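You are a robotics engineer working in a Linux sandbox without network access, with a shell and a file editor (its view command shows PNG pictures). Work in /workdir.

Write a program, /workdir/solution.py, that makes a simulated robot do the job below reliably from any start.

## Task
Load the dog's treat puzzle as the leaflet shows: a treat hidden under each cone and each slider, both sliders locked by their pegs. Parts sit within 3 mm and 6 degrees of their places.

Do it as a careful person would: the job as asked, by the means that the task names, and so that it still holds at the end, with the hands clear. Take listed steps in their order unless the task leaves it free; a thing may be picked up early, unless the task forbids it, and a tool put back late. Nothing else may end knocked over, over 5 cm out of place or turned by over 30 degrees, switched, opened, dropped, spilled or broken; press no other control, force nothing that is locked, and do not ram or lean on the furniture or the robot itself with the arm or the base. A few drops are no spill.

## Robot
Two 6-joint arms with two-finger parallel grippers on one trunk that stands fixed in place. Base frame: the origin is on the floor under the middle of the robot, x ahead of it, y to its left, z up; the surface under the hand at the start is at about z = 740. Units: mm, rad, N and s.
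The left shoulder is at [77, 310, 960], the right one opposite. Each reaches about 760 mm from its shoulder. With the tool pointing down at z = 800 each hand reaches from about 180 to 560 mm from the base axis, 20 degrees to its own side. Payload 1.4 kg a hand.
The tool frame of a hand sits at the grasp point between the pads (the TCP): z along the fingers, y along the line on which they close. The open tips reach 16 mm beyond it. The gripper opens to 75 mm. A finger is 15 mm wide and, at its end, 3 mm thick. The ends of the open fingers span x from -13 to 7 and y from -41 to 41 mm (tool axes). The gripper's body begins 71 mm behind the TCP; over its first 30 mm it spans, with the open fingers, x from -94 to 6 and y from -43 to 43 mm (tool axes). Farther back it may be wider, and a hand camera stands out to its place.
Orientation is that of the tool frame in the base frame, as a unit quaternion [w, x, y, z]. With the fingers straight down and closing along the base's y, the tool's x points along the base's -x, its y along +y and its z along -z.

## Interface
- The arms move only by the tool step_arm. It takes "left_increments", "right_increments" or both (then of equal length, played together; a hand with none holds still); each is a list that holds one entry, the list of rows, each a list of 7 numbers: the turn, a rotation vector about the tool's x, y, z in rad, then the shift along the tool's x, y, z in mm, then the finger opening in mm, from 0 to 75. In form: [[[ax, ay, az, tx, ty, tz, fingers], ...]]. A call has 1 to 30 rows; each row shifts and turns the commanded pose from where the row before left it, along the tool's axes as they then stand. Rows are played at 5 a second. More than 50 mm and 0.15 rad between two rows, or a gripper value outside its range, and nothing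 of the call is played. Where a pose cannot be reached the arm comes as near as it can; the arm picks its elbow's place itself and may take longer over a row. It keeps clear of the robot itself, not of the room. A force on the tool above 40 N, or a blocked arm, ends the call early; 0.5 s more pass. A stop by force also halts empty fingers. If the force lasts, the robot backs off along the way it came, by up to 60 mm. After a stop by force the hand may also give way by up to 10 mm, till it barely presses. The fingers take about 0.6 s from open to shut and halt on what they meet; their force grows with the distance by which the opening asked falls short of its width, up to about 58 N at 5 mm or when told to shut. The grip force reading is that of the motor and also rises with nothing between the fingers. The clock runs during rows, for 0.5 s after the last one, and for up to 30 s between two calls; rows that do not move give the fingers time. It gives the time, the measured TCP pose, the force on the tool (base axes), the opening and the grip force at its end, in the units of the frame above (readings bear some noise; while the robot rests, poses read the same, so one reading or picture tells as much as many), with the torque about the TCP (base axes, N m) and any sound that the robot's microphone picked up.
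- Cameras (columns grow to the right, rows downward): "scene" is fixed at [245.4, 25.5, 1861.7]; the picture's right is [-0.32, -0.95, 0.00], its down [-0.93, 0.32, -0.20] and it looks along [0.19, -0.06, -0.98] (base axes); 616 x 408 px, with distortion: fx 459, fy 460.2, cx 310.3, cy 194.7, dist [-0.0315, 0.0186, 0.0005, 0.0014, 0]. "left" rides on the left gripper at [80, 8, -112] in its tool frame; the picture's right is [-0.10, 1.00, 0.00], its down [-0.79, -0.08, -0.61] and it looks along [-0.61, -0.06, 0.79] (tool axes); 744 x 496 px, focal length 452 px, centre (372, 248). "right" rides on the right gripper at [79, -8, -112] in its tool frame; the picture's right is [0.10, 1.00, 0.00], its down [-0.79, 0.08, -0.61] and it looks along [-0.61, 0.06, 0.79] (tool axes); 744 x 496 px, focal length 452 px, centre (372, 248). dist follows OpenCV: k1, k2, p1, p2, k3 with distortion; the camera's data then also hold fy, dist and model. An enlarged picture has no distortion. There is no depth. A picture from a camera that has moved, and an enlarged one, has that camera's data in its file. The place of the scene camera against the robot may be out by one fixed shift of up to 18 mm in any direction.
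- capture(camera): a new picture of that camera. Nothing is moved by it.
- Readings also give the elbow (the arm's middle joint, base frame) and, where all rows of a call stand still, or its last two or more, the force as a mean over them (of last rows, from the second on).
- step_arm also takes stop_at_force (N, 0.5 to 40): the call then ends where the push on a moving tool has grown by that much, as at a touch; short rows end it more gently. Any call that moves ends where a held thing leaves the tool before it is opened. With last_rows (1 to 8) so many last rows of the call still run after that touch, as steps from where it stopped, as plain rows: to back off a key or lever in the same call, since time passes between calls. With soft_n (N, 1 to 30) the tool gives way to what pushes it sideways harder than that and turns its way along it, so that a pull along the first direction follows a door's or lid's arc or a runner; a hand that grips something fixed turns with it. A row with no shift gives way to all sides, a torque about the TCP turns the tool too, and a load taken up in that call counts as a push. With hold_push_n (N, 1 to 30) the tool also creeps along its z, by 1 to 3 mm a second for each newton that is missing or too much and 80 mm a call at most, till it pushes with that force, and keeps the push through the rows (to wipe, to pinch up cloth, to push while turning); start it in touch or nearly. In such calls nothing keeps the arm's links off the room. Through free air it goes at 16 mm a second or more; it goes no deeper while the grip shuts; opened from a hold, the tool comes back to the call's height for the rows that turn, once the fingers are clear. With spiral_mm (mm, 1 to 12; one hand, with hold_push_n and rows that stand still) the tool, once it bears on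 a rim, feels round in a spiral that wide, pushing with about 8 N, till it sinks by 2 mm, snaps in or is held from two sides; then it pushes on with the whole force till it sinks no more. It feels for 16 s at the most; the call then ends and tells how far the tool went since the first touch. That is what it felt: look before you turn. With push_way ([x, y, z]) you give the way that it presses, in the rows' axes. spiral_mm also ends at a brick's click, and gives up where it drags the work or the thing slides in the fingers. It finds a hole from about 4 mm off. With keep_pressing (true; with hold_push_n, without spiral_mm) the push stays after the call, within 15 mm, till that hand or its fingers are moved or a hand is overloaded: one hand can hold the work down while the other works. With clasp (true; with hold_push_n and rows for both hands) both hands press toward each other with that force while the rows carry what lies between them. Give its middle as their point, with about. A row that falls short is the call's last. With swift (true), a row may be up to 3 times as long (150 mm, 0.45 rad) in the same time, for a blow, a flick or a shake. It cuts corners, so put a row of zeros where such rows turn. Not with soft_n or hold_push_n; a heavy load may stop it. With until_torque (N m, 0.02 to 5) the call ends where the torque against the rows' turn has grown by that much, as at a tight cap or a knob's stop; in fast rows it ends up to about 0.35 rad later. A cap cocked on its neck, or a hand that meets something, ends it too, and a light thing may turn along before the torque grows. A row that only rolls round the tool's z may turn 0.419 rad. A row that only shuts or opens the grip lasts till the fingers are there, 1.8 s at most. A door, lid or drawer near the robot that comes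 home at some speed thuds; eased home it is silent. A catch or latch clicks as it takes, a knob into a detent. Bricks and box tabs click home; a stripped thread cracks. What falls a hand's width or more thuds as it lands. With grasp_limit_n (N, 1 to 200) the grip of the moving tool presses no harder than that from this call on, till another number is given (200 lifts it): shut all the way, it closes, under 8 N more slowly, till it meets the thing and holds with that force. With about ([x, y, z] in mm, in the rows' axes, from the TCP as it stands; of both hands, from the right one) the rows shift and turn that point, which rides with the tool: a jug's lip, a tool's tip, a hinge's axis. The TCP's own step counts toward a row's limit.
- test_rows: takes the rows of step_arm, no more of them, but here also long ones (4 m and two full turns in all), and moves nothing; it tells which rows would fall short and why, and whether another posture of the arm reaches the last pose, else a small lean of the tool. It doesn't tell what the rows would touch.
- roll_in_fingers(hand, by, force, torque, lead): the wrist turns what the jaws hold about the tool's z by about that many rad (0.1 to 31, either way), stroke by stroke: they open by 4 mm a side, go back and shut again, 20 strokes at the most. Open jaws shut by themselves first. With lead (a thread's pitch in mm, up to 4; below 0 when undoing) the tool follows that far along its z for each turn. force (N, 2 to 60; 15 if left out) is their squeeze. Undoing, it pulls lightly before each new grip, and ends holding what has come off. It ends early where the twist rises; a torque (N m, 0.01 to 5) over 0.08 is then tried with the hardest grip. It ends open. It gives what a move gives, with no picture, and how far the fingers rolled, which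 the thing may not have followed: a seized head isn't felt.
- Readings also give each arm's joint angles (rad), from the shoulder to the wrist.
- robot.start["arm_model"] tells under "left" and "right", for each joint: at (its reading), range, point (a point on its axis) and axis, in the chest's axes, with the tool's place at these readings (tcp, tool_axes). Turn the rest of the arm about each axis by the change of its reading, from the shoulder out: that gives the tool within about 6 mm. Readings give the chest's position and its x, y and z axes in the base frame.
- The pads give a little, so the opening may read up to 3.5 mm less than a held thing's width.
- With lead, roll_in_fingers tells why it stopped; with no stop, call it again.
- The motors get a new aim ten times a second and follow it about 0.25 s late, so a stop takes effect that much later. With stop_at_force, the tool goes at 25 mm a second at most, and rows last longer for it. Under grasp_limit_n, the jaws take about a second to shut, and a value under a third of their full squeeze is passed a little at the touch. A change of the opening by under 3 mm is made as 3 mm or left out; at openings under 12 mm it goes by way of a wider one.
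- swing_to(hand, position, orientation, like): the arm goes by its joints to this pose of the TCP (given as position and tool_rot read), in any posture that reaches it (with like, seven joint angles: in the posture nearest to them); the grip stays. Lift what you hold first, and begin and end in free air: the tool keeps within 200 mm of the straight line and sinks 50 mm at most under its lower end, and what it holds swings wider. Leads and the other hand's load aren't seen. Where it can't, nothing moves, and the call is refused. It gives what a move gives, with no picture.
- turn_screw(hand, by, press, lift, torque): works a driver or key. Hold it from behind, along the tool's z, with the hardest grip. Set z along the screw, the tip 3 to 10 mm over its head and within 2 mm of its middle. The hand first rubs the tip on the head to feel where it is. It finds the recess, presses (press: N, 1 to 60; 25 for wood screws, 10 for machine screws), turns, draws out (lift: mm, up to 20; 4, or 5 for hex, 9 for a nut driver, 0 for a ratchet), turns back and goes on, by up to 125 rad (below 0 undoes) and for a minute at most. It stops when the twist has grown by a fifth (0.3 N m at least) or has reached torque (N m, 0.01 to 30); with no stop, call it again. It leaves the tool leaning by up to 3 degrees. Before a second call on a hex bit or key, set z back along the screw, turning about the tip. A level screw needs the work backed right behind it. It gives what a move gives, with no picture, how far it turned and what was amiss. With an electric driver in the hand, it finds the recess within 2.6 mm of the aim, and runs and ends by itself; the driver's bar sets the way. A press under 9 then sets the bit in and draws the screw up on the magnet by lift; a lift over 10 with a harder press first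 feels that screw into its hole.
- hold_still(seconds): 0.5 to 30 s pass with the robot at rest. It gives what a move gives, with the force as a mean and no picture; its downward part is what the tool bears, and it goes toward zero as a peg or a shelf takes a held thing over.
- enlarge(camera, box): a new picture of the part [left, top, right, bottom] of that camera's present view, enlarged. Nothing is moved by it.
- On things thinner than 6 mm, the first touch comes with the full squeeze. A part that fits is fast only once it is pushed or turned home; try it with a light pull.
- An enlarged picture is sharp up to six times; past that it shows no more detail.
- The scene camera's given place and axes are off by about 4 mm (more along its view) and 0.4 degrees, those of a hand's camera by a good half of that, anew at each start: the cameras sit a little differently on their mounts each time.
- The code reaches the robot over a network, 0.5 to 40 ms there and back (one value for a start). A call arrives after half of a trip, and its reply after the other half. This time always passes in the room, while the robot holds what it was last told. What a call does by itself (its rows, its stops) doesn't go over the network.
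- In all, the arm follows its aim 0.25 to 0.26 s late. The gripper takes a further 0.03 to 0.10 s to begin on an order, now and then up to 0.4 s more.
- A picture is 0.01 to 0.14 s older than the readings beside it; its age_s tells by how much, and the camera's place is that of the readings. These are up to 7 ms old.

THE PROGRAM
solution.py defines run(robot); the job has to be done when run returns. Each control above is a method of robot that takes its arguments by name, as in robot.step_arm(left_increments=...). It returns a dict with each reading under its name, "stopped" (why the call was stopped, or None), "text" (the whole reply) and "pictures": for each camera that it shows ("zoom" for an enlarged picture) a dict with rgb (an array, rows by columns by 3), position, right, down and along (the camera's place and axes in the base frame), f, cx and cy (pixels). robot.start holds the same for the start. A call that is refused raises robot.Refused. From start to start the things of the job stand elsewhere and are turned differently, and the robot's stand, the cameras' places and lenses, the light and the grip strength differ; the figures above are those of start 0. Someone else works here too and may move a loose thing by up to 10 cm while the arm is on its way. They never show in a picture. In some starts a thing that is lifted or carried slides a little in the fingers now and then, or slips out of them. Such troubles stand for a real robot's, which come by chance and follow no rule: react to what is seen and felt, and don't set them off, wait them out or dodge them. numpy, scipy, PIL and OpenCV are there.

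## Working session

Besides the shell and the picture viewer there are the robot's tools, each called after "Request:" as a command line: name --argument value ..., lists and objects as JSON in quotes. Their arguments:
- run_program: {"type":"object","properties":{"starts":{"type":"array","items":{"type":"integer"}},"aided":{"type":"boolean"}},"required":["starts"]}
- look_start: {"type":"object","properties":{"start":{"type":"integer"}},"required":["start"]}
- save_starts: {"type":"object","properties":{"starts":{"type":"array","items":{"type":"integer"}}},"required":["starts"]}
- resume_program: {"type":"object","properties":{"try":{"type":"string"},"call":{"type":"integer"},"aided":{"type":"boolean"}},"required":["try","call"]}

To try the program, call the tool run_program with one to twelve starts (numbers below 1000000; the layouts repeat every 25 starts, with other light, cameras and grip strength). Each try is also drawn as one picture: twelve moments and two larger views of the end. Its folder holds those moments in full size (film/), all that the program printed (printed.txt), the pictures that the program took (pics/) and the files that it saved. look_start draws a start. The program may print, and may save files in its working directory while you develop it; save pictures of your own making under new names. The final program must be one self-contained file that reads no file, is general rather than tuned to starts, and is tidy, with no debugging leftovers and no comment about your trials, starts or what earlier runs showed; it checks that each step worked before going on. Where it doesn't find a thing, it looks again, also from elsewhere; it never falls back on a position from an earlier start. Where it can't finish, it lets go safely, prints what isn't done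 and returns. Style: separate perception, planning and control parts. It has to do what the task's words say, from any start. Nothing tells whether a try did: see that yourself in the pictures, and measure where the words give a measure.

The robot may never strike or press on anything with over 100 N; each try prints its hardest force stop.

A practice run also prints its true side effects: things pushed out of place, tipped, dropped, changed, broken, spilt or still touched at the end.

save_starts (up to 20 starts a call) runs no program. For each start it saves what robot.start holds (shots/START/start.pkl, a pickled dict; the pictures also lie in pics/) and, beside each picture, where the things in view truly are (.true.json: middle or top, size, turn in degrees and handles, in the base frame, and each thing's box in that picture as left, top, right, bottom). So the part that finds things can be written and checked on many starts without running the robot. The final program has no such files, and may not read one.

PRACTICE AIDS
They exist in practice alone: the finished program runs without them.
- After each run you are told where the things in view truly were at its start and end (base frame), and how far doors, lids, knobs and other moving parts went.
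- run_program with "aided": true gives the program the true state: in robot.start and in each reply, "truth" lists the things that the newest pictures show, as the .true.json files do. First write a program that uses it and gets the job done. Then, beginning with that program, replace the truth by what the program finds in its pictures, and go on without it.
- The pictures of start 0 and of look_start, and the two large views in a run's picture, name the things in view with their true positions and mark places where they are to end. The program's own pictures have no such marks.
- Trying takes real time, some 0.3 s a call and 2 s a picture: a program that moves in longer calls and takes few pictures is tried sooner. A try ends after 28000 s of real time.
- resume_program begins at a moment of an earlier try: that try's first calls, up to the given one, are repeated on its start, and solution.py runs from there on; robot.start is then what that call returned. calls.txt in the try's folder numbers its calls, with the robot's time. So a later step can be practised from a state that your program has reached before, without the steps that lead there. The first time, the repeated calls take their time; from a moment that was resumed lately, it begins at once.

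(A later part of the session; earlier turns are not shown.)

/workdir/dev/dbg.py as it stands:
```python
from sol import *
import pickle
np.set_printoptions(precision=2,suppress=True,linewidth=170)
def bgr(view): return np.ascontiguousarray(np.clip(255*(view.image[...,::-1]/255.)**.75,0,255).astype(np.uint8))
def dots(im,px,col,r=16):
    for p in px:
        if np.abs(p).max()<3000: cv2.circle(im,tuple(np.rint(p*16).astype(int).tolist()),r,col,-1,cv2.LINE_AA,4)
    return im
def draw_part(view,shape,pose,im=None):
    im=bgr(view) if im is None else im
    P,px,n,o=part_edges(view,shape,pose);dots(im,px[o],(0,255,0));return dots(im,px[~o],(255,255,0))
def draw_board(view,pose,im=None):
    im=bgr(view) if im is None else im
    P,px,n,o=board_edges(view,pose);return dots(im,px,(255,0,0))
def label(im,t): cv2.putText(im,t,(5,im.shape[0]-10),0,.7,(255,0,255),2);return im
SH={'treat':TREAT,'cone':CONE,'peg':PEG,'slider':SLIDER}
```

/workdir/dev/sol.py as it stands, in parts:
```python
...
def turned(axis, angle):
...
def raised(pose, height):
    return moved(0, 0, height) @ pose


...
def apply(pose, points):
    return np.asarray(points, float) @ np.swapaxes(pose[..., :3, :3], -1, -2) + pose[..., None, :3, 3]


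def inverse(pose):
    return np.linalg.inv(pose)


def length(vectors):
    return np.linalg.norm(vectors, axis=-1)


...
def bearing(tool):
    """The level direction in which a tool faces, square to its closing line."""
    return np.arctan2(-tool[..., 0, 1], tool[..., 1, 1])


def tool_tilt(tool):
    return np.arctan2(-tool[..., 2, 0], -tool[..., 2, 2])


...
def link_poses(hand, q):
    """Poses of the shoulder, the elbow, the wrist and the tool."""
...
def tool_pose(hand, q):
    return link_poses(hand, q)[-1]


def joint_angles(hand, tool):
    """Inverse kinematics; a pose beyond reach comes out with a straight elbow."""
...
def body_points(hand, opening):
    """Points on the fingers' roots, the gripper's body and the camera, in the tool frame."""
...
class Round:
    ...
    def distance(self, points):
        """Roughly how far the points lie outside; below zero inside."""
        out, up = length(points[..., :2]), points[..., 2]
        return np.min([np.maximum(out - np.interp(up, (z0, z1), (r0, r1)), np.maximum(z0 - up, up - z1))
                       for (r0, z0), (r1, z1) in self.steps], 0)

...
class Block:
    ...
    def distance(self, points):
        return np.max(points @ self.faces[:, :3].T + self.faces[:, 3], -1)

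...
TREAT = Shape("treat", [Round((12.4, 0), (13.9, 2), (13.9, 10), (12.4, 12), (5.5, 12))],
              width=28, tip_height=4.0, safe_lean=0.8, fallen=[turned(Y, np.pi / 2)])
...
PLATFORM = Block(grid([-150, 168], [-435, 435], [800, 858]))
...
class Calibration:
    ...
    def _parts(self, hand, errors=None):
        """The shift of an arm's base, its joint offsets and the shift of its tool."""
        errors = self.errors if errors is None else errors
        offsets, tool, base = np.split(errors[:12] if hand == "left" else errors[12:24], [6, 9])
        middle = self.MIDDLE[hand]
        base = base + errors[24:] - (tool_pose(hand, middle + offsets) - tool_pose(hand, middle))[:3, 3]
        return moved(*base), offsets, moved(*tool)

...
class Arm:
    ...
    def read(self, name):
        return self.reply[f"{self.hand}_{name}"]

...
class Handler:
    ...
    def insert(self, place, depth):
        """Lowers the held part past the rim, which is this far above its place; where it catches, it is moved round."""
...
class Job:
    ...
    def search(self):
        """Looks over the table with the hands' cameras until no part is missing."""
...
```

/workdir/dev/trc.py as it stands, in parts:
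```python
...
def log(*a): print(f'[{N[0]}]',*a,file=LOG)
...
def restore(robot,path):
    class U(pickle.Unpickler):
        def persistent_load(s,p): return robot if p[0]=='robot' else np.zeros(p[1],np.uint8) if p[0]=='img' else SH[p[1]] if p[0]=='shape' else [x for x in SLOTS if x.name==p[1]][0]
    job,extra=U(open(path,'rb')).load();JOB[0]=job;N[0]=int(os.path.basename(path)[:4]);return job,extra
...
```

View /tmp/m.png

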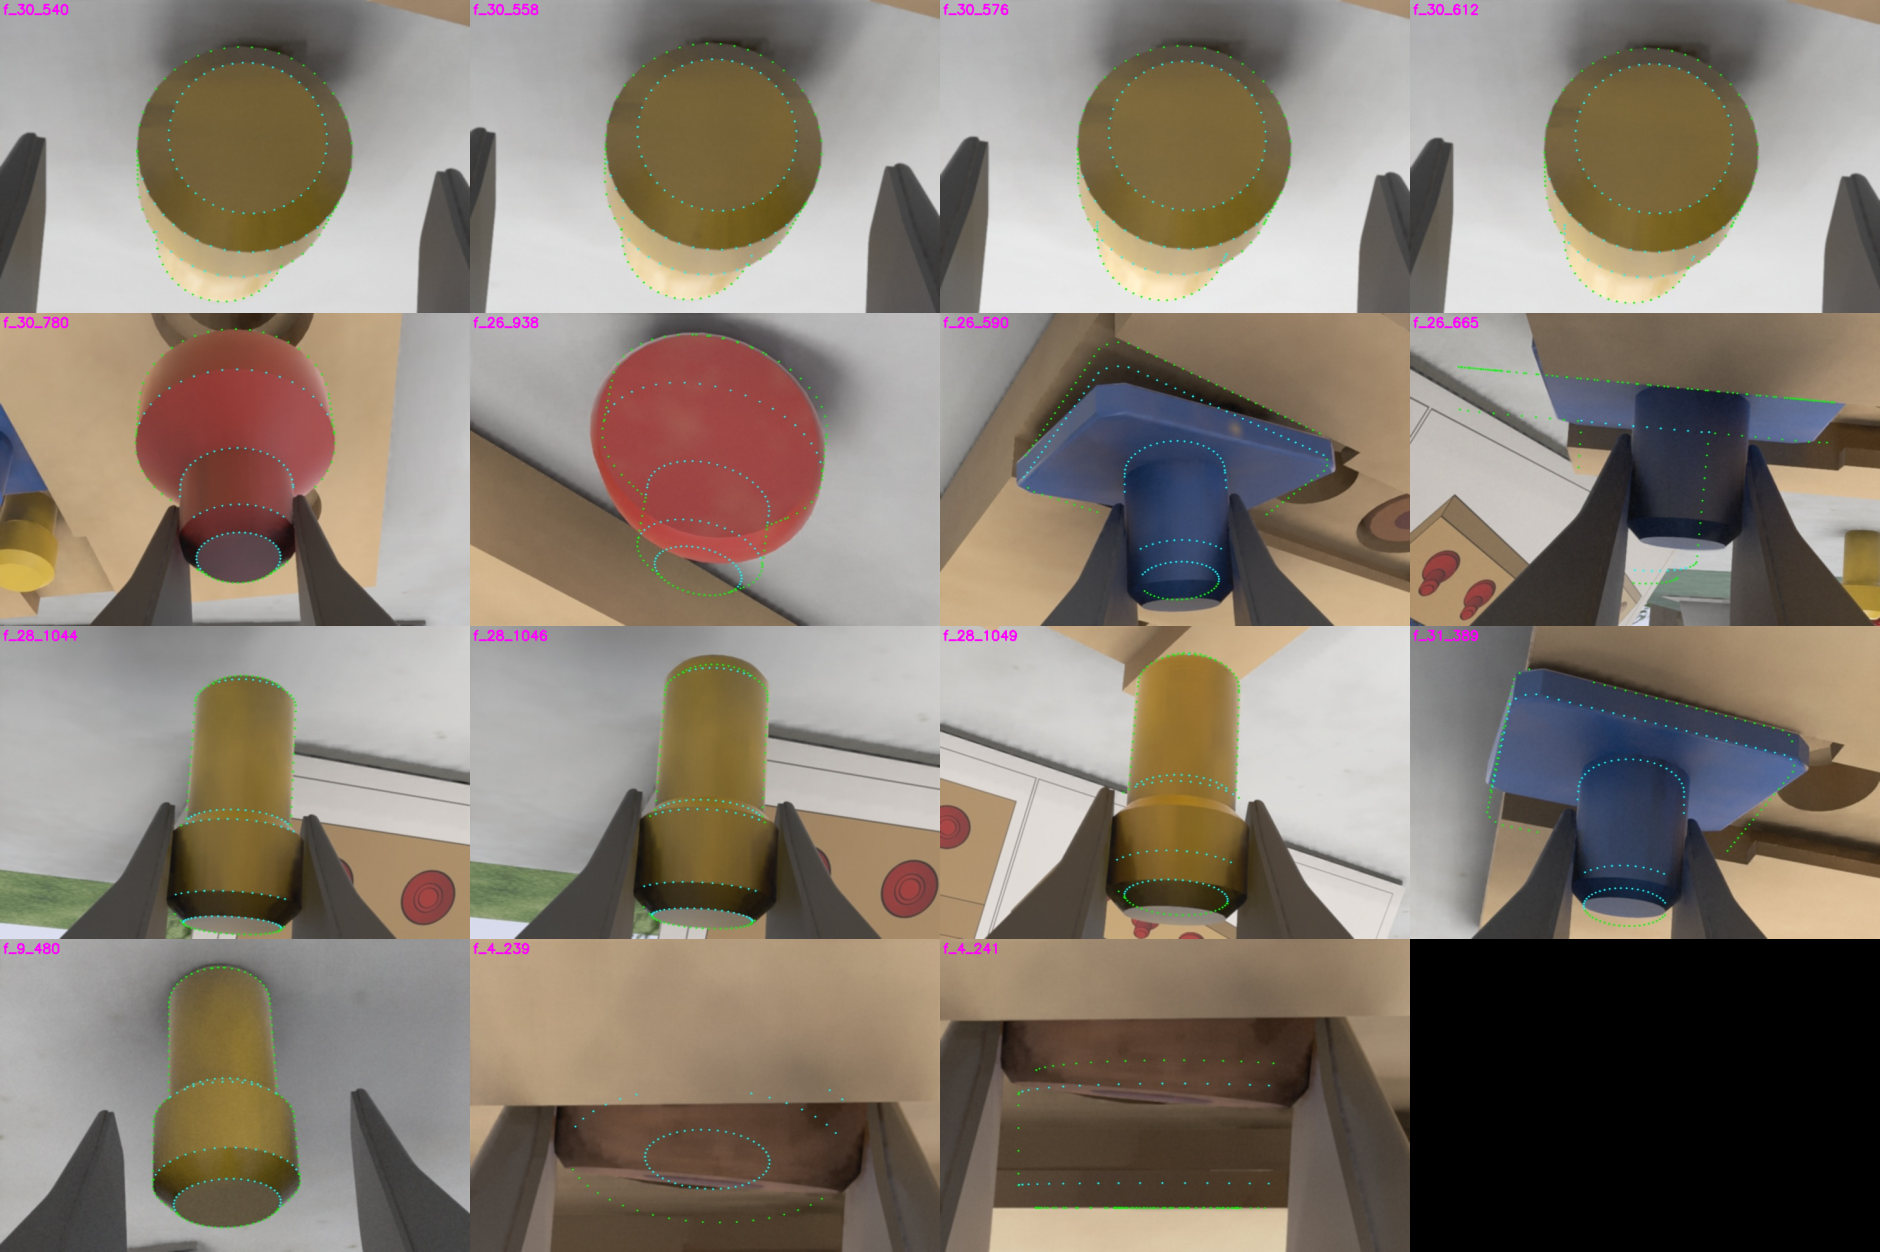

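```bash
cd /workdir/runs; p(){ awk -v a=$2 -v b=$3 '{n=substr($1,2)+0; if(n>=a&&n<=b) print}' 031_start$1/log.txt | grep -v -E "seated scene" | cut -c1-200; }; p 26 580 594; echo; p 26 657 680; echo; p 31 380 395; echo; p 4 228 250
```

```text
[580]   step l n=4 t=812  F=[-1.  -0.3  0.7] w=20.8 g=16.6 lag [ 0.04 -0.51 -0.23] q [-49.  31. 107.  16.   9.  17.]
[581]  fit board 292/331 [-0.03  0.01  0.05  0.79  0.09  0.4 ]
[582]  fit slider 169/195 [ 0.03  0.02  0.03 -0.01  0.03  0.01] at [332.84 -20.84 775.54]
[582]   held [ 7.57  0.11 29.22] ax [-0.41 -0.01 -0.91] on board [-134.51   49.21   35.39] axis [-0.    0.18] yaw -0.1
[583]   step l n=4 t=814  F=[ 0.7  0.3 -1.2] w=20.8 g=16.4 lag [-0.4   0.58 -0.4 ] q [-49.  31. 107.  16.   9.  17.]
[584]  fit board 291/327 [-0.06  0.01  0.09 -0.26  0.3   0.31]
[585]  fit slider 167/195 [-0.02 -0.01 -0.    0.01 -0.03 -0.01] at [333.12 -19.78 775.74]
[585]   held [ 7.54  0.11 29.25] ax [-0.41 -0.01 -0.91] on board [-134.13   50.26   35.36] axis [0.02 0.16] yaw 0.0
[586]   step l n=8 t=816  F=[-1.8  1.   8. ] w=21.1 g=16.5 lag [ 0.13 -0.6   3.55] q [-49.  32. 108.  15.   9.  17.]
[586] STIR 2
[587]   step l n=21 t=821  F=[0.1 0.3 7. ] w=21.1 g=16.8 lag [ 0.83 -2.    3.25] q [-49.  32. 107.  15.   9.  17.]
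[587] SEAT
[588]   step l n=9 t=824  F=[-2.2  1.1  8.4] w=21.1 g=17.1 lag [ 2.32 -3.9   6.09] q [-49.  33. 107.  13.   9.  17.]
[589]  fit board 283/321 [ 0.15  0.11  0.01 -0.23  0.88 -2.08]
[590]  fit slider 103/201 [-0.13  0.04  1.38 -1.42  3.48  0.29] at [335.5  -23.2  767.21]
[591]  SEARCH slider 189/204 [16.07  5.87  1.17 -2.78  7.23  3.06]
[592]  fit slider 184/204 [ 0.54  0.    0.07  0.    0.11 -0.02] at [334.14 -19.34 769.95]
[592] SETBACK the slider has shifted in the fingers
[592] PLACE
[593]   step l n=13 t=829  F=[ 1.1 -1.3 -0.2] w=20.8 g=16.6 lag [ 0.37  0.7  -0.38] q [-46.  18. 122.  -1.  16.  17.]
[594]  refind board 358/387 [-0.32 -0.04  0.39  2.12  0.29  1.59]

[657]  fit slider 144/200 [-0.08 -0.02  0.07  0.04  0.26 -0.05] at [590.73 -93.07 777.74]
[658]  SEARCH slider 182/200 [ 0.12 -0.29 -0.36  0.08 -0.46  0.11]
[659]  fit slider 160/200 [-0.09  0.24  0.01 -0.1   0.07 -0.03] at [590.66 -93.72 777.87]
[659]   held [15.55  0.1  24.74] ax [-0.71  0.   -0.71] on board [135.14  50.16  35.6 ] axis [-0.01 -0.04] yaw 179.7
[660]   step r n=8 t=911  F=[-0.9  0.3  0.6] w=20.8 g=16.8 lag [0.04 0.13 0.53] q [ 12.  59.  64.  30. -38. -52.]
[660] SEAT
[661]   step r n=7 t=913  F=[-3.2 -0.7  3.1] w=20.8 g=16.6 lag [0.29 0.3  0.85] q [ 12.  60.  65.  29. -39. -52.]
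[662]  fit board 98/134 [ 0.04 -0.04  0.02 -0.47  0.18 -0.75]
[662]  refind board 98/134 [ 0.01 -0.26  0.14 -0.55  3.04  0.93]
[663]  fit slider 101/141 [ 0.13  0.06 -0.44 -0.03 -0.29  0.12] at [589.9  -93.38 763.74]
[664]  SEARCH slider 100/166 [-18.14   5.33  -0.54   4.24 -16.14   7.97]
[665]  fit slider 100/165 [-0.01  0.01  0.03 -0.21 -0.69  0.23] at [ 593.97 -109.92  771.82]
[665]   held [15.67  0.05 24.45] ax [-0.71  0.   -0.71] on board [134.79  50.21  22.12] axis [ 0.04 -0.16] yaw 179.6
[666]   step r n=3 t=916  F=[-0.4 -1.1  1.8] w=27.9 g=0.0 lag [0.19 0.7  0.35] q [ 12.  59.  65.  29. -38. -52.]
[666] SLIDE
[667]  fit board 88/127 [-0.13  0.02 -0.04 -0.22  0.2   0.3 ]
[667]  refind board 87/127 [-0.13 -0.22  0.09 -0.76  3.25  1.26]
[668]  seated hand slider 138/167 score 133 cov 0.58 [134.91  50.22  22.05] 179.6
[669]   step r n=3 t=918 {'grasp_limit_n': 3} F=[2.1 0.  2.4] w=21.4 g=6.3 lag [ 0.89  0.5  -0.35] q [ 12.  60.  65.  29. -39. -52.]
[670]   step r n=12 t=921  F=[ 1.4 -1.3  1.3] w=21.4 g=5.4 lag [4.05 0.75 1.13] q [ 13.  55.  75.  22. -38. -51.]
[671]  fit board 108/141 [ 0.08  0.1  -0.03 -0.63  1.04  0.62]
[671]  refind board 109/142 [-0.03 -0.16  0.06 -1.38  4.32  1.83]
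[672]   step r n=11 t=924  F=[ 2.8 -0.3  0.5] w=21.4 g=5.4 lag [ 2.19  0.05 -0.3 ] q [ 15.  51.  82.  18. -38. -50.]
[673]  fit board 109/155 [ 0.03 -0.08  0.    0.27 -0.34 -0.  ]
[673]  refind board 109/155 [-0.01 -0.23  0.07 -1.11  3.96  1.84]
[674]   step r n=11 t=927  F=[ 1.4  0.4 -0.2] w=21.4 g=5.3 lag [ 0.26  0.6  -0.84] q [ 16.  47.  90.  13. -37. -48.]
[675]  fit board 100/150 [-0.06 -0.07 -0.06  0.34 -0.31  0.29]
[675]  refind board 100/150 [-0.08 -0.29 -0.01 -0.77  3.61  2.16]
[676]   step r n=13 t=930  F=[ 4.8  0.2 -0.5] w=21.6 g=5.6 lag [ 5.7  -0.25 -0.98] q [ 18.  43.  99.   6. -35. -46.]
[677]  fit board 109/174 [ 0.22  0.13  0.12 -0.62  0.83  0.06]
[677]  refind board 109/174 [ 0.15 -0.16  0.13 -1.4   4.44  2.22]
[678]   step r n=3 t=931  F=[ 1.1  0.1 -0.6] w=21.8 g=6.2 lag [ 0.5  0.6 -0.5] q [ 18.  43.  99.   6. -35. -46.]
[678] RELEASE
[679]   step r n=3 t=933  F=[-0.8 -0.6  0.1] w=31.6 g=0.0 lag [ 0.   0.7 -1.1] q [ 18.  43.  99.   6. -35. -46.]
[680]   step r n=8 t=935  F=[-0.8  0.7 -1. ] w=31.6 g=0.2 lag [ 0.05  1.12 -2.83] q [ 18.  40.  97.  11. -35. -46.]

[380]  fit board 288/312 [ 0.15  0.04  0.02 -0.92  0.44  0.88]
[381]  fit slider 181/204 [ 0.07  0.01 -0.08  0.04  0.2  -0.08] at [ 526.07 -270.32  779.7 ]
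[381]   held [ 9.04 -0.05 30.68] ax [-0.41  0.   -0.91] on board [-134.81   50.74   40.1 ] axis [-0.07 -0.15] yaw 0.0
[381] INSERT
[381] ALIGN
[382]   step r n=4 t=535  F=[ 0.9 -0.5 -0.2] w=21.1 g=16.0 lag [ 0.33 -0.54  0.13] q [  1.  48.  75.  49. -22. -76.]
[383]  fit board 282/310 [-0.06 -0.06 -0.13  0.39  0.05 -0.47]
[384]  fit slider 170/199 [ 0.13  0.15  0.31 -0.09  0.04  0.02] at [ 525.95 -269.84  775.73]
[384]   held [ 9.02  0.05 30.67] ax [-0.41  0.   -0.91] on board [-134.33   50.26   36.38] axis [-0.16  0.1 ] yaw 0.3
[385]   step r n=9 t=538  F=[ 0.6 -0.6  5. ] w=21.1 g=16.5 lag [-0.47  1.11  3.28] q [  2.  49.  76.  47. -22. -75.]
[385] STIR 2
[386]   step r n=21 t=543  F=[2.1 0.4 4.3] w=21.1 g=16.8 lag [0.73 1.61 1.58] q [  2.  49.  76.  47. -22. -75.]
[386] SEAT
[387]   step r n=8 t=545  F=[-2.5 -1.   7.6] w=21.1 g=17.4 lag [0.73 1.3  4.83] q [  2.  49.  76.  46. -22. -75.]
[388]  fit board 266/290 [-0.07  0.16  0.03 -0.71 -0.24 -1.07]
[389]  fit slider 93/180 [-0.77  0.25 -2.26 -0.41 -2.27  0.44] at [ 526.99 -268.57  765.14]
[390]  SEARCH slider 192/219 [-15.27   4.7   -3.96  -2.43  -7.27   1.85]
[391]  fit slider 174/217 [-0.15  0.04 -0.25 -0.02  0.03 -0.03] at [ 524.95 -273.55  766.51]
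[391] SETBACK the slider has shifted in the fingers
[391] PLACE
[392]   step r n=12 t=550  F=[ 0.9 -0.5 -0.4] w=21.1 g=16.5 lag [-0.84 -1.57 -2.29] q [ -5.  44.  75.  54. -39. -85.]
[393]  refind board 291/303 [-0.43 -0.11 -0.2   0.91 -1.26 -1.76]
[394]  fit slider 166/218 [-0.31 -0.28  0.15  0.15  0.15 -0.09] at [ 525.08 -272.12  822.62]
[394]   held [15.12  0.5  26.03] ax [-0.65 -0.02 -0.76] on board [-133.16   50.93   83.43] axis [0.06 0.01] yaw 0.4
[394] ALIGN
[395]   step r n=12 t=553  F=[-0.3 -0.3  0.6] w=21.1 g=16.5 lag [0.17 1.28 1.51] q [ -4.  48.  79.  46. -39. -84.]

[228]  refind board 367/387 [-0.01 -0.    0.06 -0.76  1.23 -0.49]
[229]  fit treat 97/139 [ 0.04 -0.04  0.    0.01  0.05 -0.04] at [ 541.54 -226.42  824.63]
[230]  SEARCH treat 103/139 [-0.02 -0.05 -0.05 -0.    0.07 -0.06]
[231]  fit treat 104/139 [ 0.06 -0.02  0.    0.01 -0.09  0.06] at [ 541.54 -226.49  824.67]
[231]   held [ 3.84  0.26 24.92] ax [-0.48  0.01 -0.88] on board [-50.1   52.37  85.11] axis [-0.03 -0.06] yaw -0.6
[231] ALIGN
[232]   step r n=13 t=317  F=[-0.5 -0.3  0.7] w=26.2 g=5.6 lag [ 1.11 -1.18  1.03] q [  3.  51.  72.  49. -25. -72.]
[233]  fit board 318/349 [-0.01 -0.1  -0.07  0.13  0.02 -0.03]
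[234]  fit treat 94/139 [-0.02 -0.05  0.    0.    0.08 -0.04] at [ 540.72 -225.07  780.48]
[235]  SEARCH treat 110/139 [-0.21 -0.04  0.01 -0.07 -0.31  0.15]
[236]  fit treat 97/139 [ 0.08 -0.05  0.    0.   -0.1   0.07] at [ 540.65 -225.56  780.74]
[236]   held [ 3.8   0.28 24.98] ax [-0.48  0.01 -0.88] on board [-49.18  51.05  40.91] axis [-0.21 -0.17] yaw -0.1
[236] ALIGN
[237]   step r n=8 t=323  F=[-1.9 -0.1  0.6] w=26.2 g=6.4 lag [-1.09  0.93  0.24] q [  3.  53.  75.  44. -26. -72.]
[238]  fit board 235/285 [ 0.07  0.04 -0.07 -0.03  0.27 -0.09]
[239]  fit treat 41/88 [-1.42  0.49 -0.02 -0.22 -0.31 -0.52] at [ 538.33 -223.22  755.66]
[240]  SEARCH treat 83/140 [-23.33   5.33   1.96  -1.77   0.7    6.94]
[241]  fit treat 77/139 [-0.36 -0.13  1.06 -0.16 -0.12 -0.06] at [ 536.62 -222.33  763.06]
[241] SETBACK the treat has shifted in the fingers
[241] SET_DOWN
[242]   step r n=25 t=331  F=[-0.7 -1.5  1.6] w=26.4 g=5.1 lag [-2.15 -2.07  0.09] q [ 58.  30. 120.  -4.  -6.  -9.]
[243]  fit treat 21/140 [-0.32  0.21 -0.29  0.02 -0.12 -0.13] at [265.87  83.77 768.92]
[244]  SEARCH treat 96/142 [ 0.95  0.52 -4.41 -0.49 -6.82 -4.43]
[245]  fit treat 93/142 [ 0.01  0.08 -0.26  0.04 -0.   -0.  ] at [265.4   77.07 764.61]
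[245] SETBACK the treat has shifted in the fingers
[245] SET_DOWN
[246]   step r n=12 t=336  F=[-0.2  0.   0.1] w=26.4 g=5.1 lag [ 0.48 -0.85 -0.4 ] q [ 52.  33. 117.  -1. -29. -43.]
[247]  fit treat 87/142 [ 0.   -0.01  0.02  0.08 -0.2   0.05] at [271.34  86.01 766.55]
[248]  SEARCH treat 101/143 [ 0.01  0.01 -0.02 -0.1   0.03 -0.02]
[249]  fit treat 100/143 [-0.01 -0.    0.   -0.01 -0.15  0.04] at [271.15  86.1  766.51]
[249]   held [ 8.25  0.15 18.81] ax [-0.79 -0.   -0.61] on board [ 246.05 -237.93   26.51] axis [ 3.03 -8.82] yaw 24.4
[250]   step r n=12 t=342  F=[ 0.2 -2.6  6.1] w=26.4 g=5.6 lag [-1.83  1.04  2.94] q [ 52.  37. 118.  -6. -30. -43.]
[250] RELEASE
```

```bash
cd /workdir/runs; grep -h -o -E "row [0-9]+: [a-z' ]+" */log.txt | sed 's/row [0-9]*: //' | sort | uniq -c; grep -H -B2 "robot's body" */log.txt | grep -E " step " | cut -c1-170 | tail -30; ls 031_start30/film
```

```text
      1 the arm is stretched
      1 the arm would meet the robot's body
00_0s.png
01_50s.png
02_94s.png
03_142s.png
04_209s.png
05_295s.png
06_421s.png
07_589s.png
08_831s.png
09_974s.png
10_1152s.png
11_1310s.png
```

View /workdir/runs/031_start30/film.png

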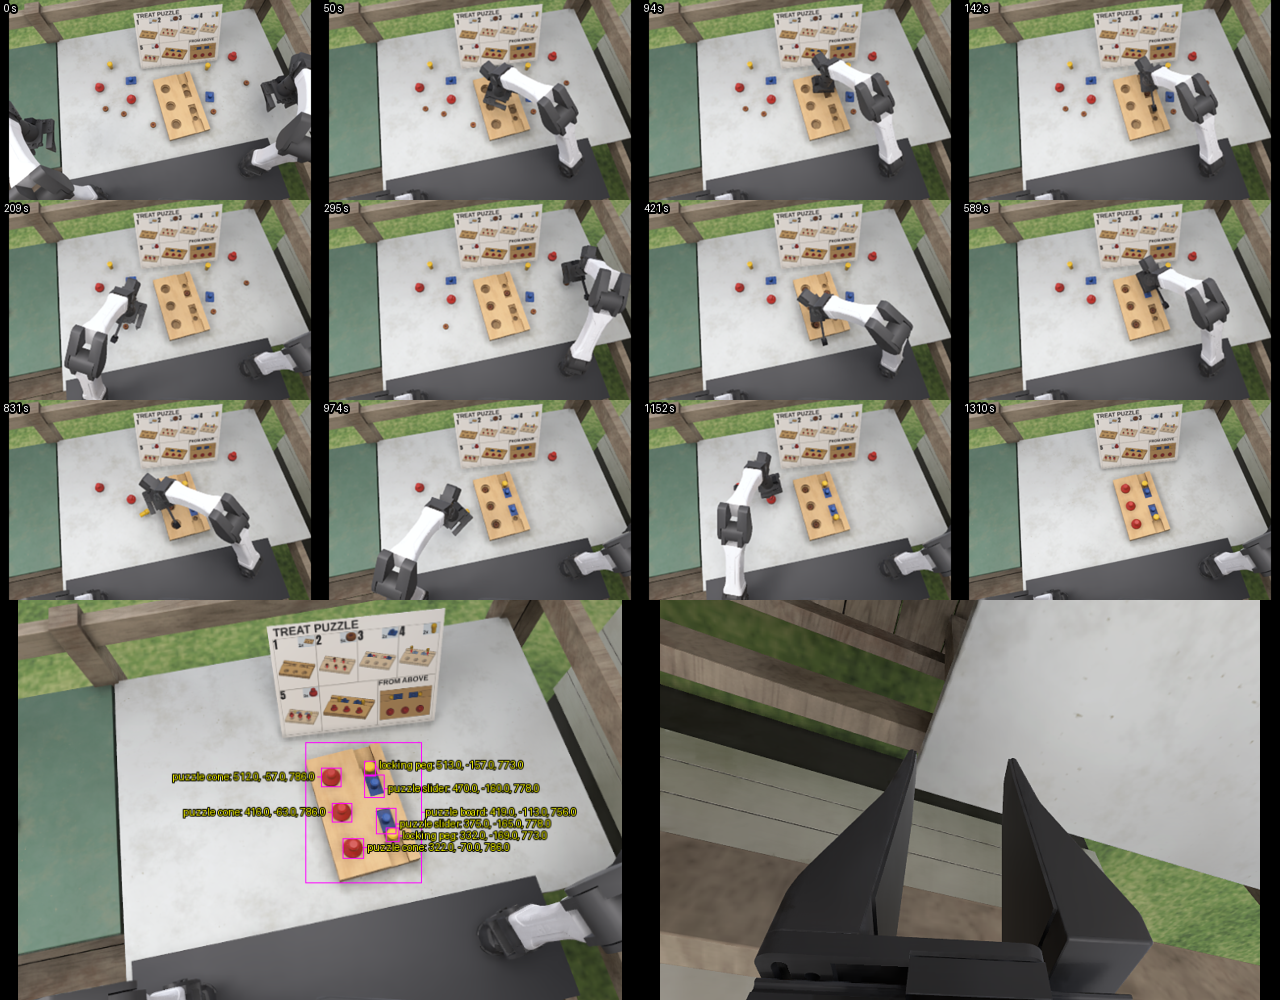

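```bash
cat > /tmp/b1.py <<'E'
import sys,os,re; sys.path.insert(0,'/workdir/dev');os.chdir('/tmp')
from trc import *
import glob
job,(h,slot)=restore(None,'/workdir/runs/031_start30/state/0510_place.pkl')
print(np.degrees(job.calibration._parts('left')[1]).round(1),job.calibration._parts('left')[0][:3,3])
q=np.radians([-69,41,80,23,-33,-47.]);T=tool_pose('left',q)
for dz in (0,-20,-30,-37):
    P=apply(raised(T,dz),body_points('left',28));d=PLATFORM.distance(P);print(dz,d.min(),P[d.argmin()],body_points('left',28)[d.argmin()], 'links',[p[:3,3].round() for p in link_poses('left',joint_angles('left',raised(T,dz)))])
rows=[]
for f in glob.glob('/workdir/runs/0[23]*/log.txt'):
    for l in open(f):
        m=re.search(r' step ([lr]) .* q \[(.*)\]',l)
        if m:
            hand='left' if m.group(1)=='l' else 'right';q=np.radians(np.array(m.group(2).split(),float));P=apply(tool_pose(hand,q),body_points(hand,28));d=PLATFORM.distance(P)
            w=link_poses(hand,q)[2][:3,3]
            rows.append((d.min(),*P[d.argmin()],*w,f.split('/')[-2]))
rows.sort();print(len(rows))
for r in rows[:200:8]: print(np.round(r[:7]),r[7])
rows.sort(key=lambda r:np.hypot(r[4],r[5]))
for r in rows[:60:6]: print('w',np.round(r[:7]),r[7])
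E
python3 /tmp/b1.py
```

```text
[-0.3  0.3  0.8  2.9 -0.2  4.4] [20.6   3.15  0.77]
0 27.753811240338223 [ 185.12 -133.13  885.75] [  89.   19. -107.] links [array([ 67., 281., 960.]), array([ 129.,  120., 1159.]), array([ 216., -105., 1084.]), array([ 315., -187.,  880.])]
-20 9.570800104633122 [ 165.58 -127.93  867.57] [ 101.5   19.  -123. ] links [array([ 67., 281., 960.]), array([ 131.,  115., 1155.]), array([ 216., -105., 1064.]), array([ 315., -187.,  860.])]
-30 -0.4291998953668781 [ 165.58 -127.93  857.57] [ 101.5   19.  -123. ] links [array([ 67., 281., 960.]), array([ 132.,  112., 1152.]), array([ 216., -105., 1054.]), array([ 315., -187.,  850.])]
-37 -4.5829437737022545 [ 160.21 -149.08  853.42] [ 101.5   -3.  -123. ] links [array([ 67., 281., 960.]), array([ 133.,  110., 1150.]), array([ 216., -105., 1047.]), array([ 315., -187.,  843.])]
8156
[  -3.  165. -122.  822.  203.  -73. 1014.] 029_start5
[   0.  168. -121.  804.  203.  -72.  997.] 029_start5
[  9. 175. -38. 791. 189. -19. 980.] 030_start6
[  14.  163.  131.  872.  267.  120. 1033.] 030_start26
[  16.  184.  -93.  825.  225. -116. 1014.] 030_start3
[  18.  186.   69.  866.  315.   64. 1010.] 030_start6
[  19.  187.  -11.  822.  243.   17. 1001.] 030_start25
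[  20.  188.  -92.  836.  226. -115. 1025.] 030_start3
[ 21. 176. -38. 779. 189. -19. 968.] 030_start6
[  22.  180.   89.  880.  241.  126. 1055.] 030_start9
[  23.  191. -110.  874.  270. -130. 1053.] 030_start6
[  24.  191.  -42.  882.  290. -107. 1042.] 030_start2
[  26.  194.   85.  818.  256.   69. 1044.] 029_start6
[  26.  194.   -5.  839.  259.   32. 1013.] 031_start25
[  27.  195.   88.  815.  258.   72. 1041.] 029_start6
[ 28. 196.  44. 773. 312.  60. 970.] 031_start31
[  29.  197. -109.  854.  278. -127. 1033.] 031_start31
[  30.  198.   83.  869.  328.   97. 1009.] 026_start0
[  30.  198. -113.  870.  278. -128. 1049.] 031_start31
[  31.  199.    2.  843.  264.   39. 1017.] 031_start25
[  31.  199. -186.  797.  231. -146.  996.] 030_start4
[  32.  192.  -41.  890.  291. -106. 1050.] 030_start2
[  32.  198.   56.  890.  325.   93. 1028.] 026_start0
[  33.  201.  -29.  842.  240.  -69. 1022.] 031_start31
[  34.  202. -106.  848.  245. -116. 1034.] 030_start2
w [  8. 176. -36. 797. 189. -18. 985.] 030_start6
w [ 10. 174. -35. 790. 189. -19. 980.] 030_start6
w [  10.  178.  -28.  841.  191.  -10. 1030.] 030_start6
w [ 28. 196. -27. 796. 211.   4. 988.] 030_start2
w [   1.  169. -124.  835.  202.  -71. 1027.] 029_start5
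w [ 44. 212. 129. 867. 214.  30. 986.] 031_start31
w [  -2.  166. -124.  825.  204.  -75. 1017.] 029_start5
w [ 33. 201. -48. 819. 231.   9. 994.] 031_start4
w [  32.  200.   64.  857.  234.   -1. 1029.] 030_start10
w [ 36. 204.  10. 802. 238.   9. 992.] 030_start10
```

```bash
cd /workdir/runs; for s in 26 28; do echo == $s; grep -E "STROKING|seated hand treat|SETBACK|TRANSFER" 031_start$s/log.txt | cut -c1-150 | sed 's/seated hand treat//; s/array//; s/np.float64//' | awk '{n=substr($1,2)+0; if(n>200&&n<1000) print}' | head -90; done
```

```text
== 26
[207]   93/112 score 89 cov 0.95 [-48.77  47.56   8.3 ] 0.0
[214]   118/134 score 107 cov 0.93 [-48.58  47.96   8.3 ] 0.0
[221]   115/135 score 109 cov 0.90 [-48.1   48.83   8.28] 0.0
[233] TRANSFER ('left', 'treat', ([418.23, 128.73, 740.  ]), 'tilt', 20, 'treat under cone 1', (0.78))
[284] STROKING treat under cone 1 right 17 -30.0
[293]   66/83 score 63 cov 0.86 [-97.37 -47.2    8.27] 0.0
[300]   63/73 score 58 cov 0.81 [-97.22 -47.25   8.3 ] 0.0
[307]   58/75 score 58 cov 0.81 [-97.03 -47.22   8.29] 0.0
[314]   74/92 score 68 cov 0.84 [-96.87 -47.22   8.31] -0.0
[321]   69/84 score 64 cov 0.83 [-96.72 -47.2    8.31] -0.0
[328]   75/90 score 67 cov 0.83 [-96.78 -46.93   8.29] 0.0
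[335]   72/89 score 67 cov 0.83 [-96.64 -46.83   8.28] -0.0
[342]   72/86 score 67 cov 0.85 [-96.58 -46.68   8.27] 0.0
[353] STROKING treat under cone 1 right 17 -30.0
[362]   89/106 score 82 cov 0.84 [-96.52 -46.74   8.27] 0.0
[369]   83/101 score 77 cov 0.84 [-96.43 -46.78   8.28] 0.0
[376]   89/105 score 82 cov 0.83 [-96.27 -46.93   8.27] 0.0
[383]   77/97 score 69 cov 0.83 [-96.16 -47.     8.29] 0.0
[390]   82/99 score 73 cov 0.83 [-96.11 -46.88   8.31] -0.0
[397]   79/99 score 74 cov 0.83 [-95.99 -46.88   8.27] 0.0
[404]   78/93 score 69 cov 0.82 [-95.85 -46.91   8.3 ] 0.0
[411]   71/94 score 65 cov 0.83 [-95.73 -46.97   8.3 ] 0.0
[422] STROKING treat under cone 1 right 17 -30.0
[431]   88/107 score 81 cov 0.86 [-95.7  -47.03   8.27] 0.0
[438]   79/99 score 73 cov 0.83 [-95.61 -47.08   8.28] 0.0
[445]   94/112 score 89 cov 0.89 [-95.48 -47.19   8.29] 0.0
[452]   79/99 score 72 cov 0.83 [-95.38 -47.22   8.28] 0.0
[459]   79/94 score 71 cov 0.83 [-95.22 -47.28   8.28] 0.0
[466]   87/100 score 79 cov 0.85 [-95.12 -47.27   8.24] 0.0
[473]   84/102 score 77 cov 0.87 [-95.04 -47.26   8.29] 0.0
[480]   80/98 score 76 cov 0.86 [-94.95 -47.28   8.27] 0.0
[491] STROKING treat under cone 1 right 17 -30.0
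[500]   90/109 score 83 cov 0.87 [-94.91 -47.28   8.27] 0.0
[507]   96/113 score 89 cov 0.90 [-94.84 -47.38   8.28] 0.0
[514]   94/112 score 90 cov 0.92 [-94.71 -47.5    8.28] 0.0
[521]   104/117 score 97 cov 0.92 [-94.63 -47.58   8.26] 0.0
[528]   102/116 score 95 cov 0.94 [-94.55 -47.6    8.26] 0.0
[535]   94/108 score 86 cov 0.88 [-94.5  -47.58   8.28] 0.0
[542]   97/112 score 91 cov 0.88 [-94.44 -47.6    8.29] 0.0
[549]   87/102 score 80 cov 0.88 [-94.33 -47.61   8.26] 0.0
[560] TRANSFER ('left', 'slider', ([584.74, 147.66, 740.  ]), 'tilt', 25, 'slider 1', (0.12))
[592] SETBACK the slider has shifted in the fingers
[633] TRANSFER ('right', 'slider', ([ 702.96, -331.28,  740.  ]), 'tilt', 45, 'slider 2', (1.56))
[691] TRANSFER ('left', 'peg', ([557.92, 229.8 , 740.  ]), 'tilt', 15, 'peg behind slider 1', (0.26))
[726] TRANSFER ('right', 'peg', ([ 669.3, -261.2,  740. ]), 'tilt', 35, 'peg behind slider 2', (1.29))
[767] TRANSFER ('left', 'cone', ([495.95, 312.73, 740.  ]), 'tilt', 20, 'cone 1', (0.02))
[816] TRANSFER ('right', 'cone', ([ 592.39, -455.11,  740.  ]), 'tilt', 30, 'cone 2', (0.09))
[861] TRANSFER ('right', 'cone', ([502.99,  97.75, 740.  ]), 'tilt', 35, 'cone 3', (0.26))
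[873] SETBACK the right arm's move ended early (stopped in row 5 (right hand): the held thing left the tool; the commanded pose is now the measured on
[887] SETBACK the fallen cone cannot be gripped
[900] SETBACK the fallen cone cannot be gripped
[913] SETBACK the fallen cone cannot be gripped
[926] SETBACK the fallen cone cannot be gripped
[938] SETBACK the cone is not where it should be
[951] SETBACK the fallen cone cannot be gripped
[965] SETBACK the fallen cone cannot be gripped
[977] SETBACK the fallen cone cannot be gripped
[989] SETBACK the fallen cone cannot be gripped
== 28
[257] TRANSFER ('right', 'treat', ([364.16, 195.1 , 740.  ]), 'tilt', 30, 'treat under slider 2', (0.98))
[260] SETBACK the treat is not where it should be
[278] TRANSFER ('left', 'treat', ([484.07, 267.24, 740.  ]), 'tilt', 30, 'treat under cone 1', (0.99))
[315] STROKING treat under cone 1 right 17 -50.0
[324]   72/85 score 67 cov 0.84 [-96.32 -46.17   8.3 ] 0.0
[331]   61/77 score 58 cov 0.85 [-96.24 -46.19   8.28] 0.0
[338]   69/82 score 64 cov 0.84 [-96.14 -46.21   8.28] 0.0
[345]   68/85 score 65 cov 0.89 [-96.02 -46.29   8.29] 0.0
[352]   71/84 score 67 cov 0.89 [-95.9  -46.31   8.28] 0.0
[359]   75/91 score 72 cov 0.85 [-95.77 -46.43   8.29] 0.0
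[366]   69/87 score 66 cov 0.87 [-95.66 -46.38   8.29] 0.0
[373]   67/83 score 63 cov 0.84 [-95.48 -46.48   8.29] 0.0
[384] STROKING treat under cone 1 right 17 -50.0
[393]   66/84 score 65 cov 0.85 [-95.42 -46.51   8.28] 0.0
[400]   70/91 score 68 cov 0.84 [-95.39 -46.58   8.28] 0.0
[407]   67/84 score 63 cov 0.82 [-95.3  -46.71   8.27] 0.0
[414]   69/94 score 68 cov 0.86 [-95.17 -46.75   8.28] 0.0
[421]   76/97 score 73 cov 0.86 [-95.05 -46.82   8.28] -0.0
[428]   77/94 score 71 cov 0.84 [-94.96 -46.85   8.29] -0.0
[435]   68/81 score 62 cov 0.78 [-94.83 -46.95   8.29] 0.0
[442]   63/90 score 63 cov 0.83 [-94.64 -46.93   8.31] -0.0
[453] STROKING treat under cone 1 right 17 -50.0
[462]   79/96 score 70 cov 0.85 [-94.62 -46.99   8.27] 0.0
[469]   79/99 score 75 cov 0.86 [-94.56 -47.02   8.28] 0.0
[476]   77/98 score 75 cov 0.86 [-94.46 -47.13   8.27] -0.0
[483]   79/100 score 76 cov 0.84 [-94.38 -47.16   8.28] 0.0
[490]   83/101 score 77 cov 0.86 [-94.3  -47.16   8.3 ] 0.0
[497]   89/105 score 84 cov 0.90 [-94.2  -47.24   8.29] -0.0
[504]   83/101 score 77 cov 0.86 [-94.07 -47.32   8.28] 0.0
[511]   85/101 score 77 cov 0.86 [-93.99 -47.41   8.29] -0.0
[522] STROKING treat under cone 1 right 17 -50.0
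[531]   91/105 score 83 cov 0.85 [-93.95 -47.43   8.28] 0.0
[538]   96/108 score 90 cov 0.89 [-93.9  -47.51   8.26] 0.0
[545]   95/107 score 90 cov 0.91 [-93.88 -47.52   8.3 ] 0.0
[552]   88/102 score 80 cov 0.87 [-93.78 -47.54   8.27] 0.0
[559]   96/104 score 85 cov 0.89 [-93.73 -47.57   8.3 ] 0.0
[566]   97/109 score 90 cov 0.91 [-93.64 -47.61   8.28] 0.0
[573]   103/110 score 91 cov 0.90 [-93.59 -47.68   8.28] 0.0
[580]   96/108 score 88 cov 0.91 [-93.53 -47.76   8.3 ] 0.0
[598] TRANSFER ('right', 'treat', ([ 283.66, -436.54,  740.  ]), 'tilt', 0, 'treat under cone 2', (1.13))
[639] STROKING treat under cone 2 right 17 100.0
[649]   48/88 score 44 cov 0.85 [  1.5  -53.24   8.28] 0.0
[656]   49/80 score 44 cov 0.85 [  1.52 -53.17   8.28] -0.0
[663]   46/80 score 40 cov 0.83 [  1.66 -52.81   8.29] -0.0
[670]   39/78 score 36 cov 0.82 [  1.52 -52.94   8.28] 0.0
[677]   38/78 score 36 cov 0.80 [  1.62 -52.89   8.29] -0.0
[684]   44/76 score 35 cov 0.81 [  1.62 -52.8    8.3 ] -0.0
[691]   43/79 score 35 cov 0.83 [  1.7  -52.75   8.3 ] -0.0
[698]   46/84 score 44 cov 0.84 [  1.74 -52.61   8.29] -0.0
[709] STROKING treat under cone 2 right 17 100.0
[719]   48/86 score 44 cov 0.84 [  1.79 -52.6    8.31] -0.0
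[726]   56/90 score 47 cov 0.83 [  1.74 -52.47   8.29] 0.0
[733]   55/92 score 47 cov 0.84 [  1.77 -52.4    8.3 ] 0.0
[740]   54/95 score 46 cov 0.83 [  1.8  -52.26   8.29] -0.0
[747]   71/118 score 60 cov 0.87 [  1.42 -52.21   8.28] 0.0
[754]   45/97 score 43 cov 0.83 [  1.69 -51.81   8.28] 0.0
[761]   49/97 score 46 cov 0.86 [  1.69 -51.7    8.31] -0.0
[768]   50/96 score 46 cov 0.83 [  1.65 -51.62   8.29] -0.0
[782] TRANSFER ('right', 'treat', ([422.66, 174.11, 740.  ]), 'tilt', 30, 'treat under slider 2', (1.37))
[821] STROKING treat under slider 2 right 17 20.0
[831]   82/92 score 73 cov 0.96 [47.56 46.97  8.31] 0.0
[838]   106/116 score 93 cov 0.91 [48.06 47.62  8.27] -0.0
[845]   118/131 score 105 cov 0.92 [48.65 48.57  8.26] 0.0
[852]   110/132 score 99 cov 0.92 [48.2  49.81  8.27] 0.0
[863] TRANSFER ('right', 'slider', ([ 671.48, -307.09,  740.  ]), 'tilt', 35, 'slider 2', (0.43))
[937] TRANSFER ('left', 'slider', ([633.4 ,  96.73, 740.  ]), 'tilt', 40, 'slider 1', (0.73))
[998] TRANSFER ('left', 'peg', ([547.01, 335.74, 740.  ]), 'tilt', 15, 'peg behind slider 1', (0.26))
```

```bash
cat > /tmp/j1.py <<'E'
import sys,os,re; sys.path.insert(0,'/workdir/dev');os.chdir('/tmp')
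from trc import *
import glob
rows=[]
for d in sorted(glob.glob('/workdir/runs/03[01]_*')):
    L=open(d+'/log.txt').read().split('\n')
    for f in sorted(glob.glob(d+'/state/*_placed.pkl')):
        try: job,(h,slot)=restore(None,f)
        except Exception as e: print(f,e);continue
        if slot.shape is not TREAT: continue
        n=int(os.path.basename(f)[:4]);i=max(k for k,l in enumerate(L) if l.startswith(f'[{n}]   step'))
        held=[l for l in L[:i] if ' held ' in l][-1];nums=[np.array(x.split(),float) for x in re.findall(r'\[([-\d. e]+)\]',held)[1:]]
        grip=[l for l in L[:i-1] if ' step ' in l][-1];w,g=map(float,re.search(r'w=(\S+) g=(\S+)',grip).groups())
        nxt=[l for l in L[i:] if 'seated scene treat' in l][:5]
        P=[np.array(re.search(r'cov \S+ \[([^\]]+)\]',l).group(1).split(),float) for l in nxt]
        P=[p for p in P if length((p-slot.home[:3,3])[:2])<6]
        if not P: continue
        tool=inverse(h.board)@h.arm.pose;b=bearing(tool);R=turned(Z,b)[:2,:2]
        jump=(P[0]-nums[2])[:2]@R;aim=(nums[2]-slot.home[:3,3])[:2]@R
        rows.append((*jump,*aim,nums[2][2],np.degrees(tool_tilt(tool)),w,g,*(nums[3]@R),*nums[0],'slider' in slot.name,h.hand=='left',length((P[0]-slot.home[:3,3])[:2])))
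o=np.array(rows,float);np.set_printoptions(linewidth=200,precision=1,suppress=True)
print('fwd side | aim | z tilt w g | axis | held xyz | slider left off');print(o[np.argsort(o[:,-1])])
E
python3 /tmp/j1.py
```

```text
Traceback (most recent call last):
  File "/tmp/j1.py", line 18, in <module>
    tool=inverse(h.board)@h.arm.pose;b=bearing(tool);R=turned(Z,b)[:2,:2]
                          ^^^^^^^^^^
  File "/workdir/dev/sol.py", line 1491, in pose
    return self.calibration.true_pose(self.hand, self.joints)
           ~~~~~~~~~~~~~~~~~~~~~~~~~~^^^^^^^^^^^^^^^^^^^^^^^^
  File "/workdir/dev/sol.py", line 1021, in true_pose
    base, offsets, tool = self._parts(hand, errors)
                          ~~~~~~~~~~~^^^^^^^^^^^^^^
  File "/workdir/dev/sol.py", line 1017, in _parts
    base = base + errors[24:] - (tool_pose(hand, middle + offsets) - tool_pose(hand, middle))[:3, 3]
           ~~~~~^~~~~~~~~~~~~
ValueError: operands could not be broadcast together with shapes (3,) (9,) 
```

```bash
cd /tmp; python3 - <<'E'
s=open('/tmp/j1.py').read()
s=s.replace("tool=inverse(h.board)@h.arm.pose;","tool=inverse(h.board)@h.arm.reading;")
open('/tmp/j1.py','w').write(s)
E
python3 /tmp/j1.py
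```

```text
fwd side | aim | z tilt w g | axis | held xyz | slider left off
[[ 0.8  0.9 -0.8 ...  1.   0.   0.1]
 [-0.2 -0.4 -0.  ...  0.   0.   0.3]
 [ 0.3 -0.6 -0.1 ...  1.   1.   0.3]
 ...
 [-2.5  0.5 -1.2 ...  1.   0.   3.8]
 [-4.4 -0.2  0.6 ...  0.   0.   3.9]
 [-4.4 -0.8  0.6 ...  1.   0.   3.9]]
```

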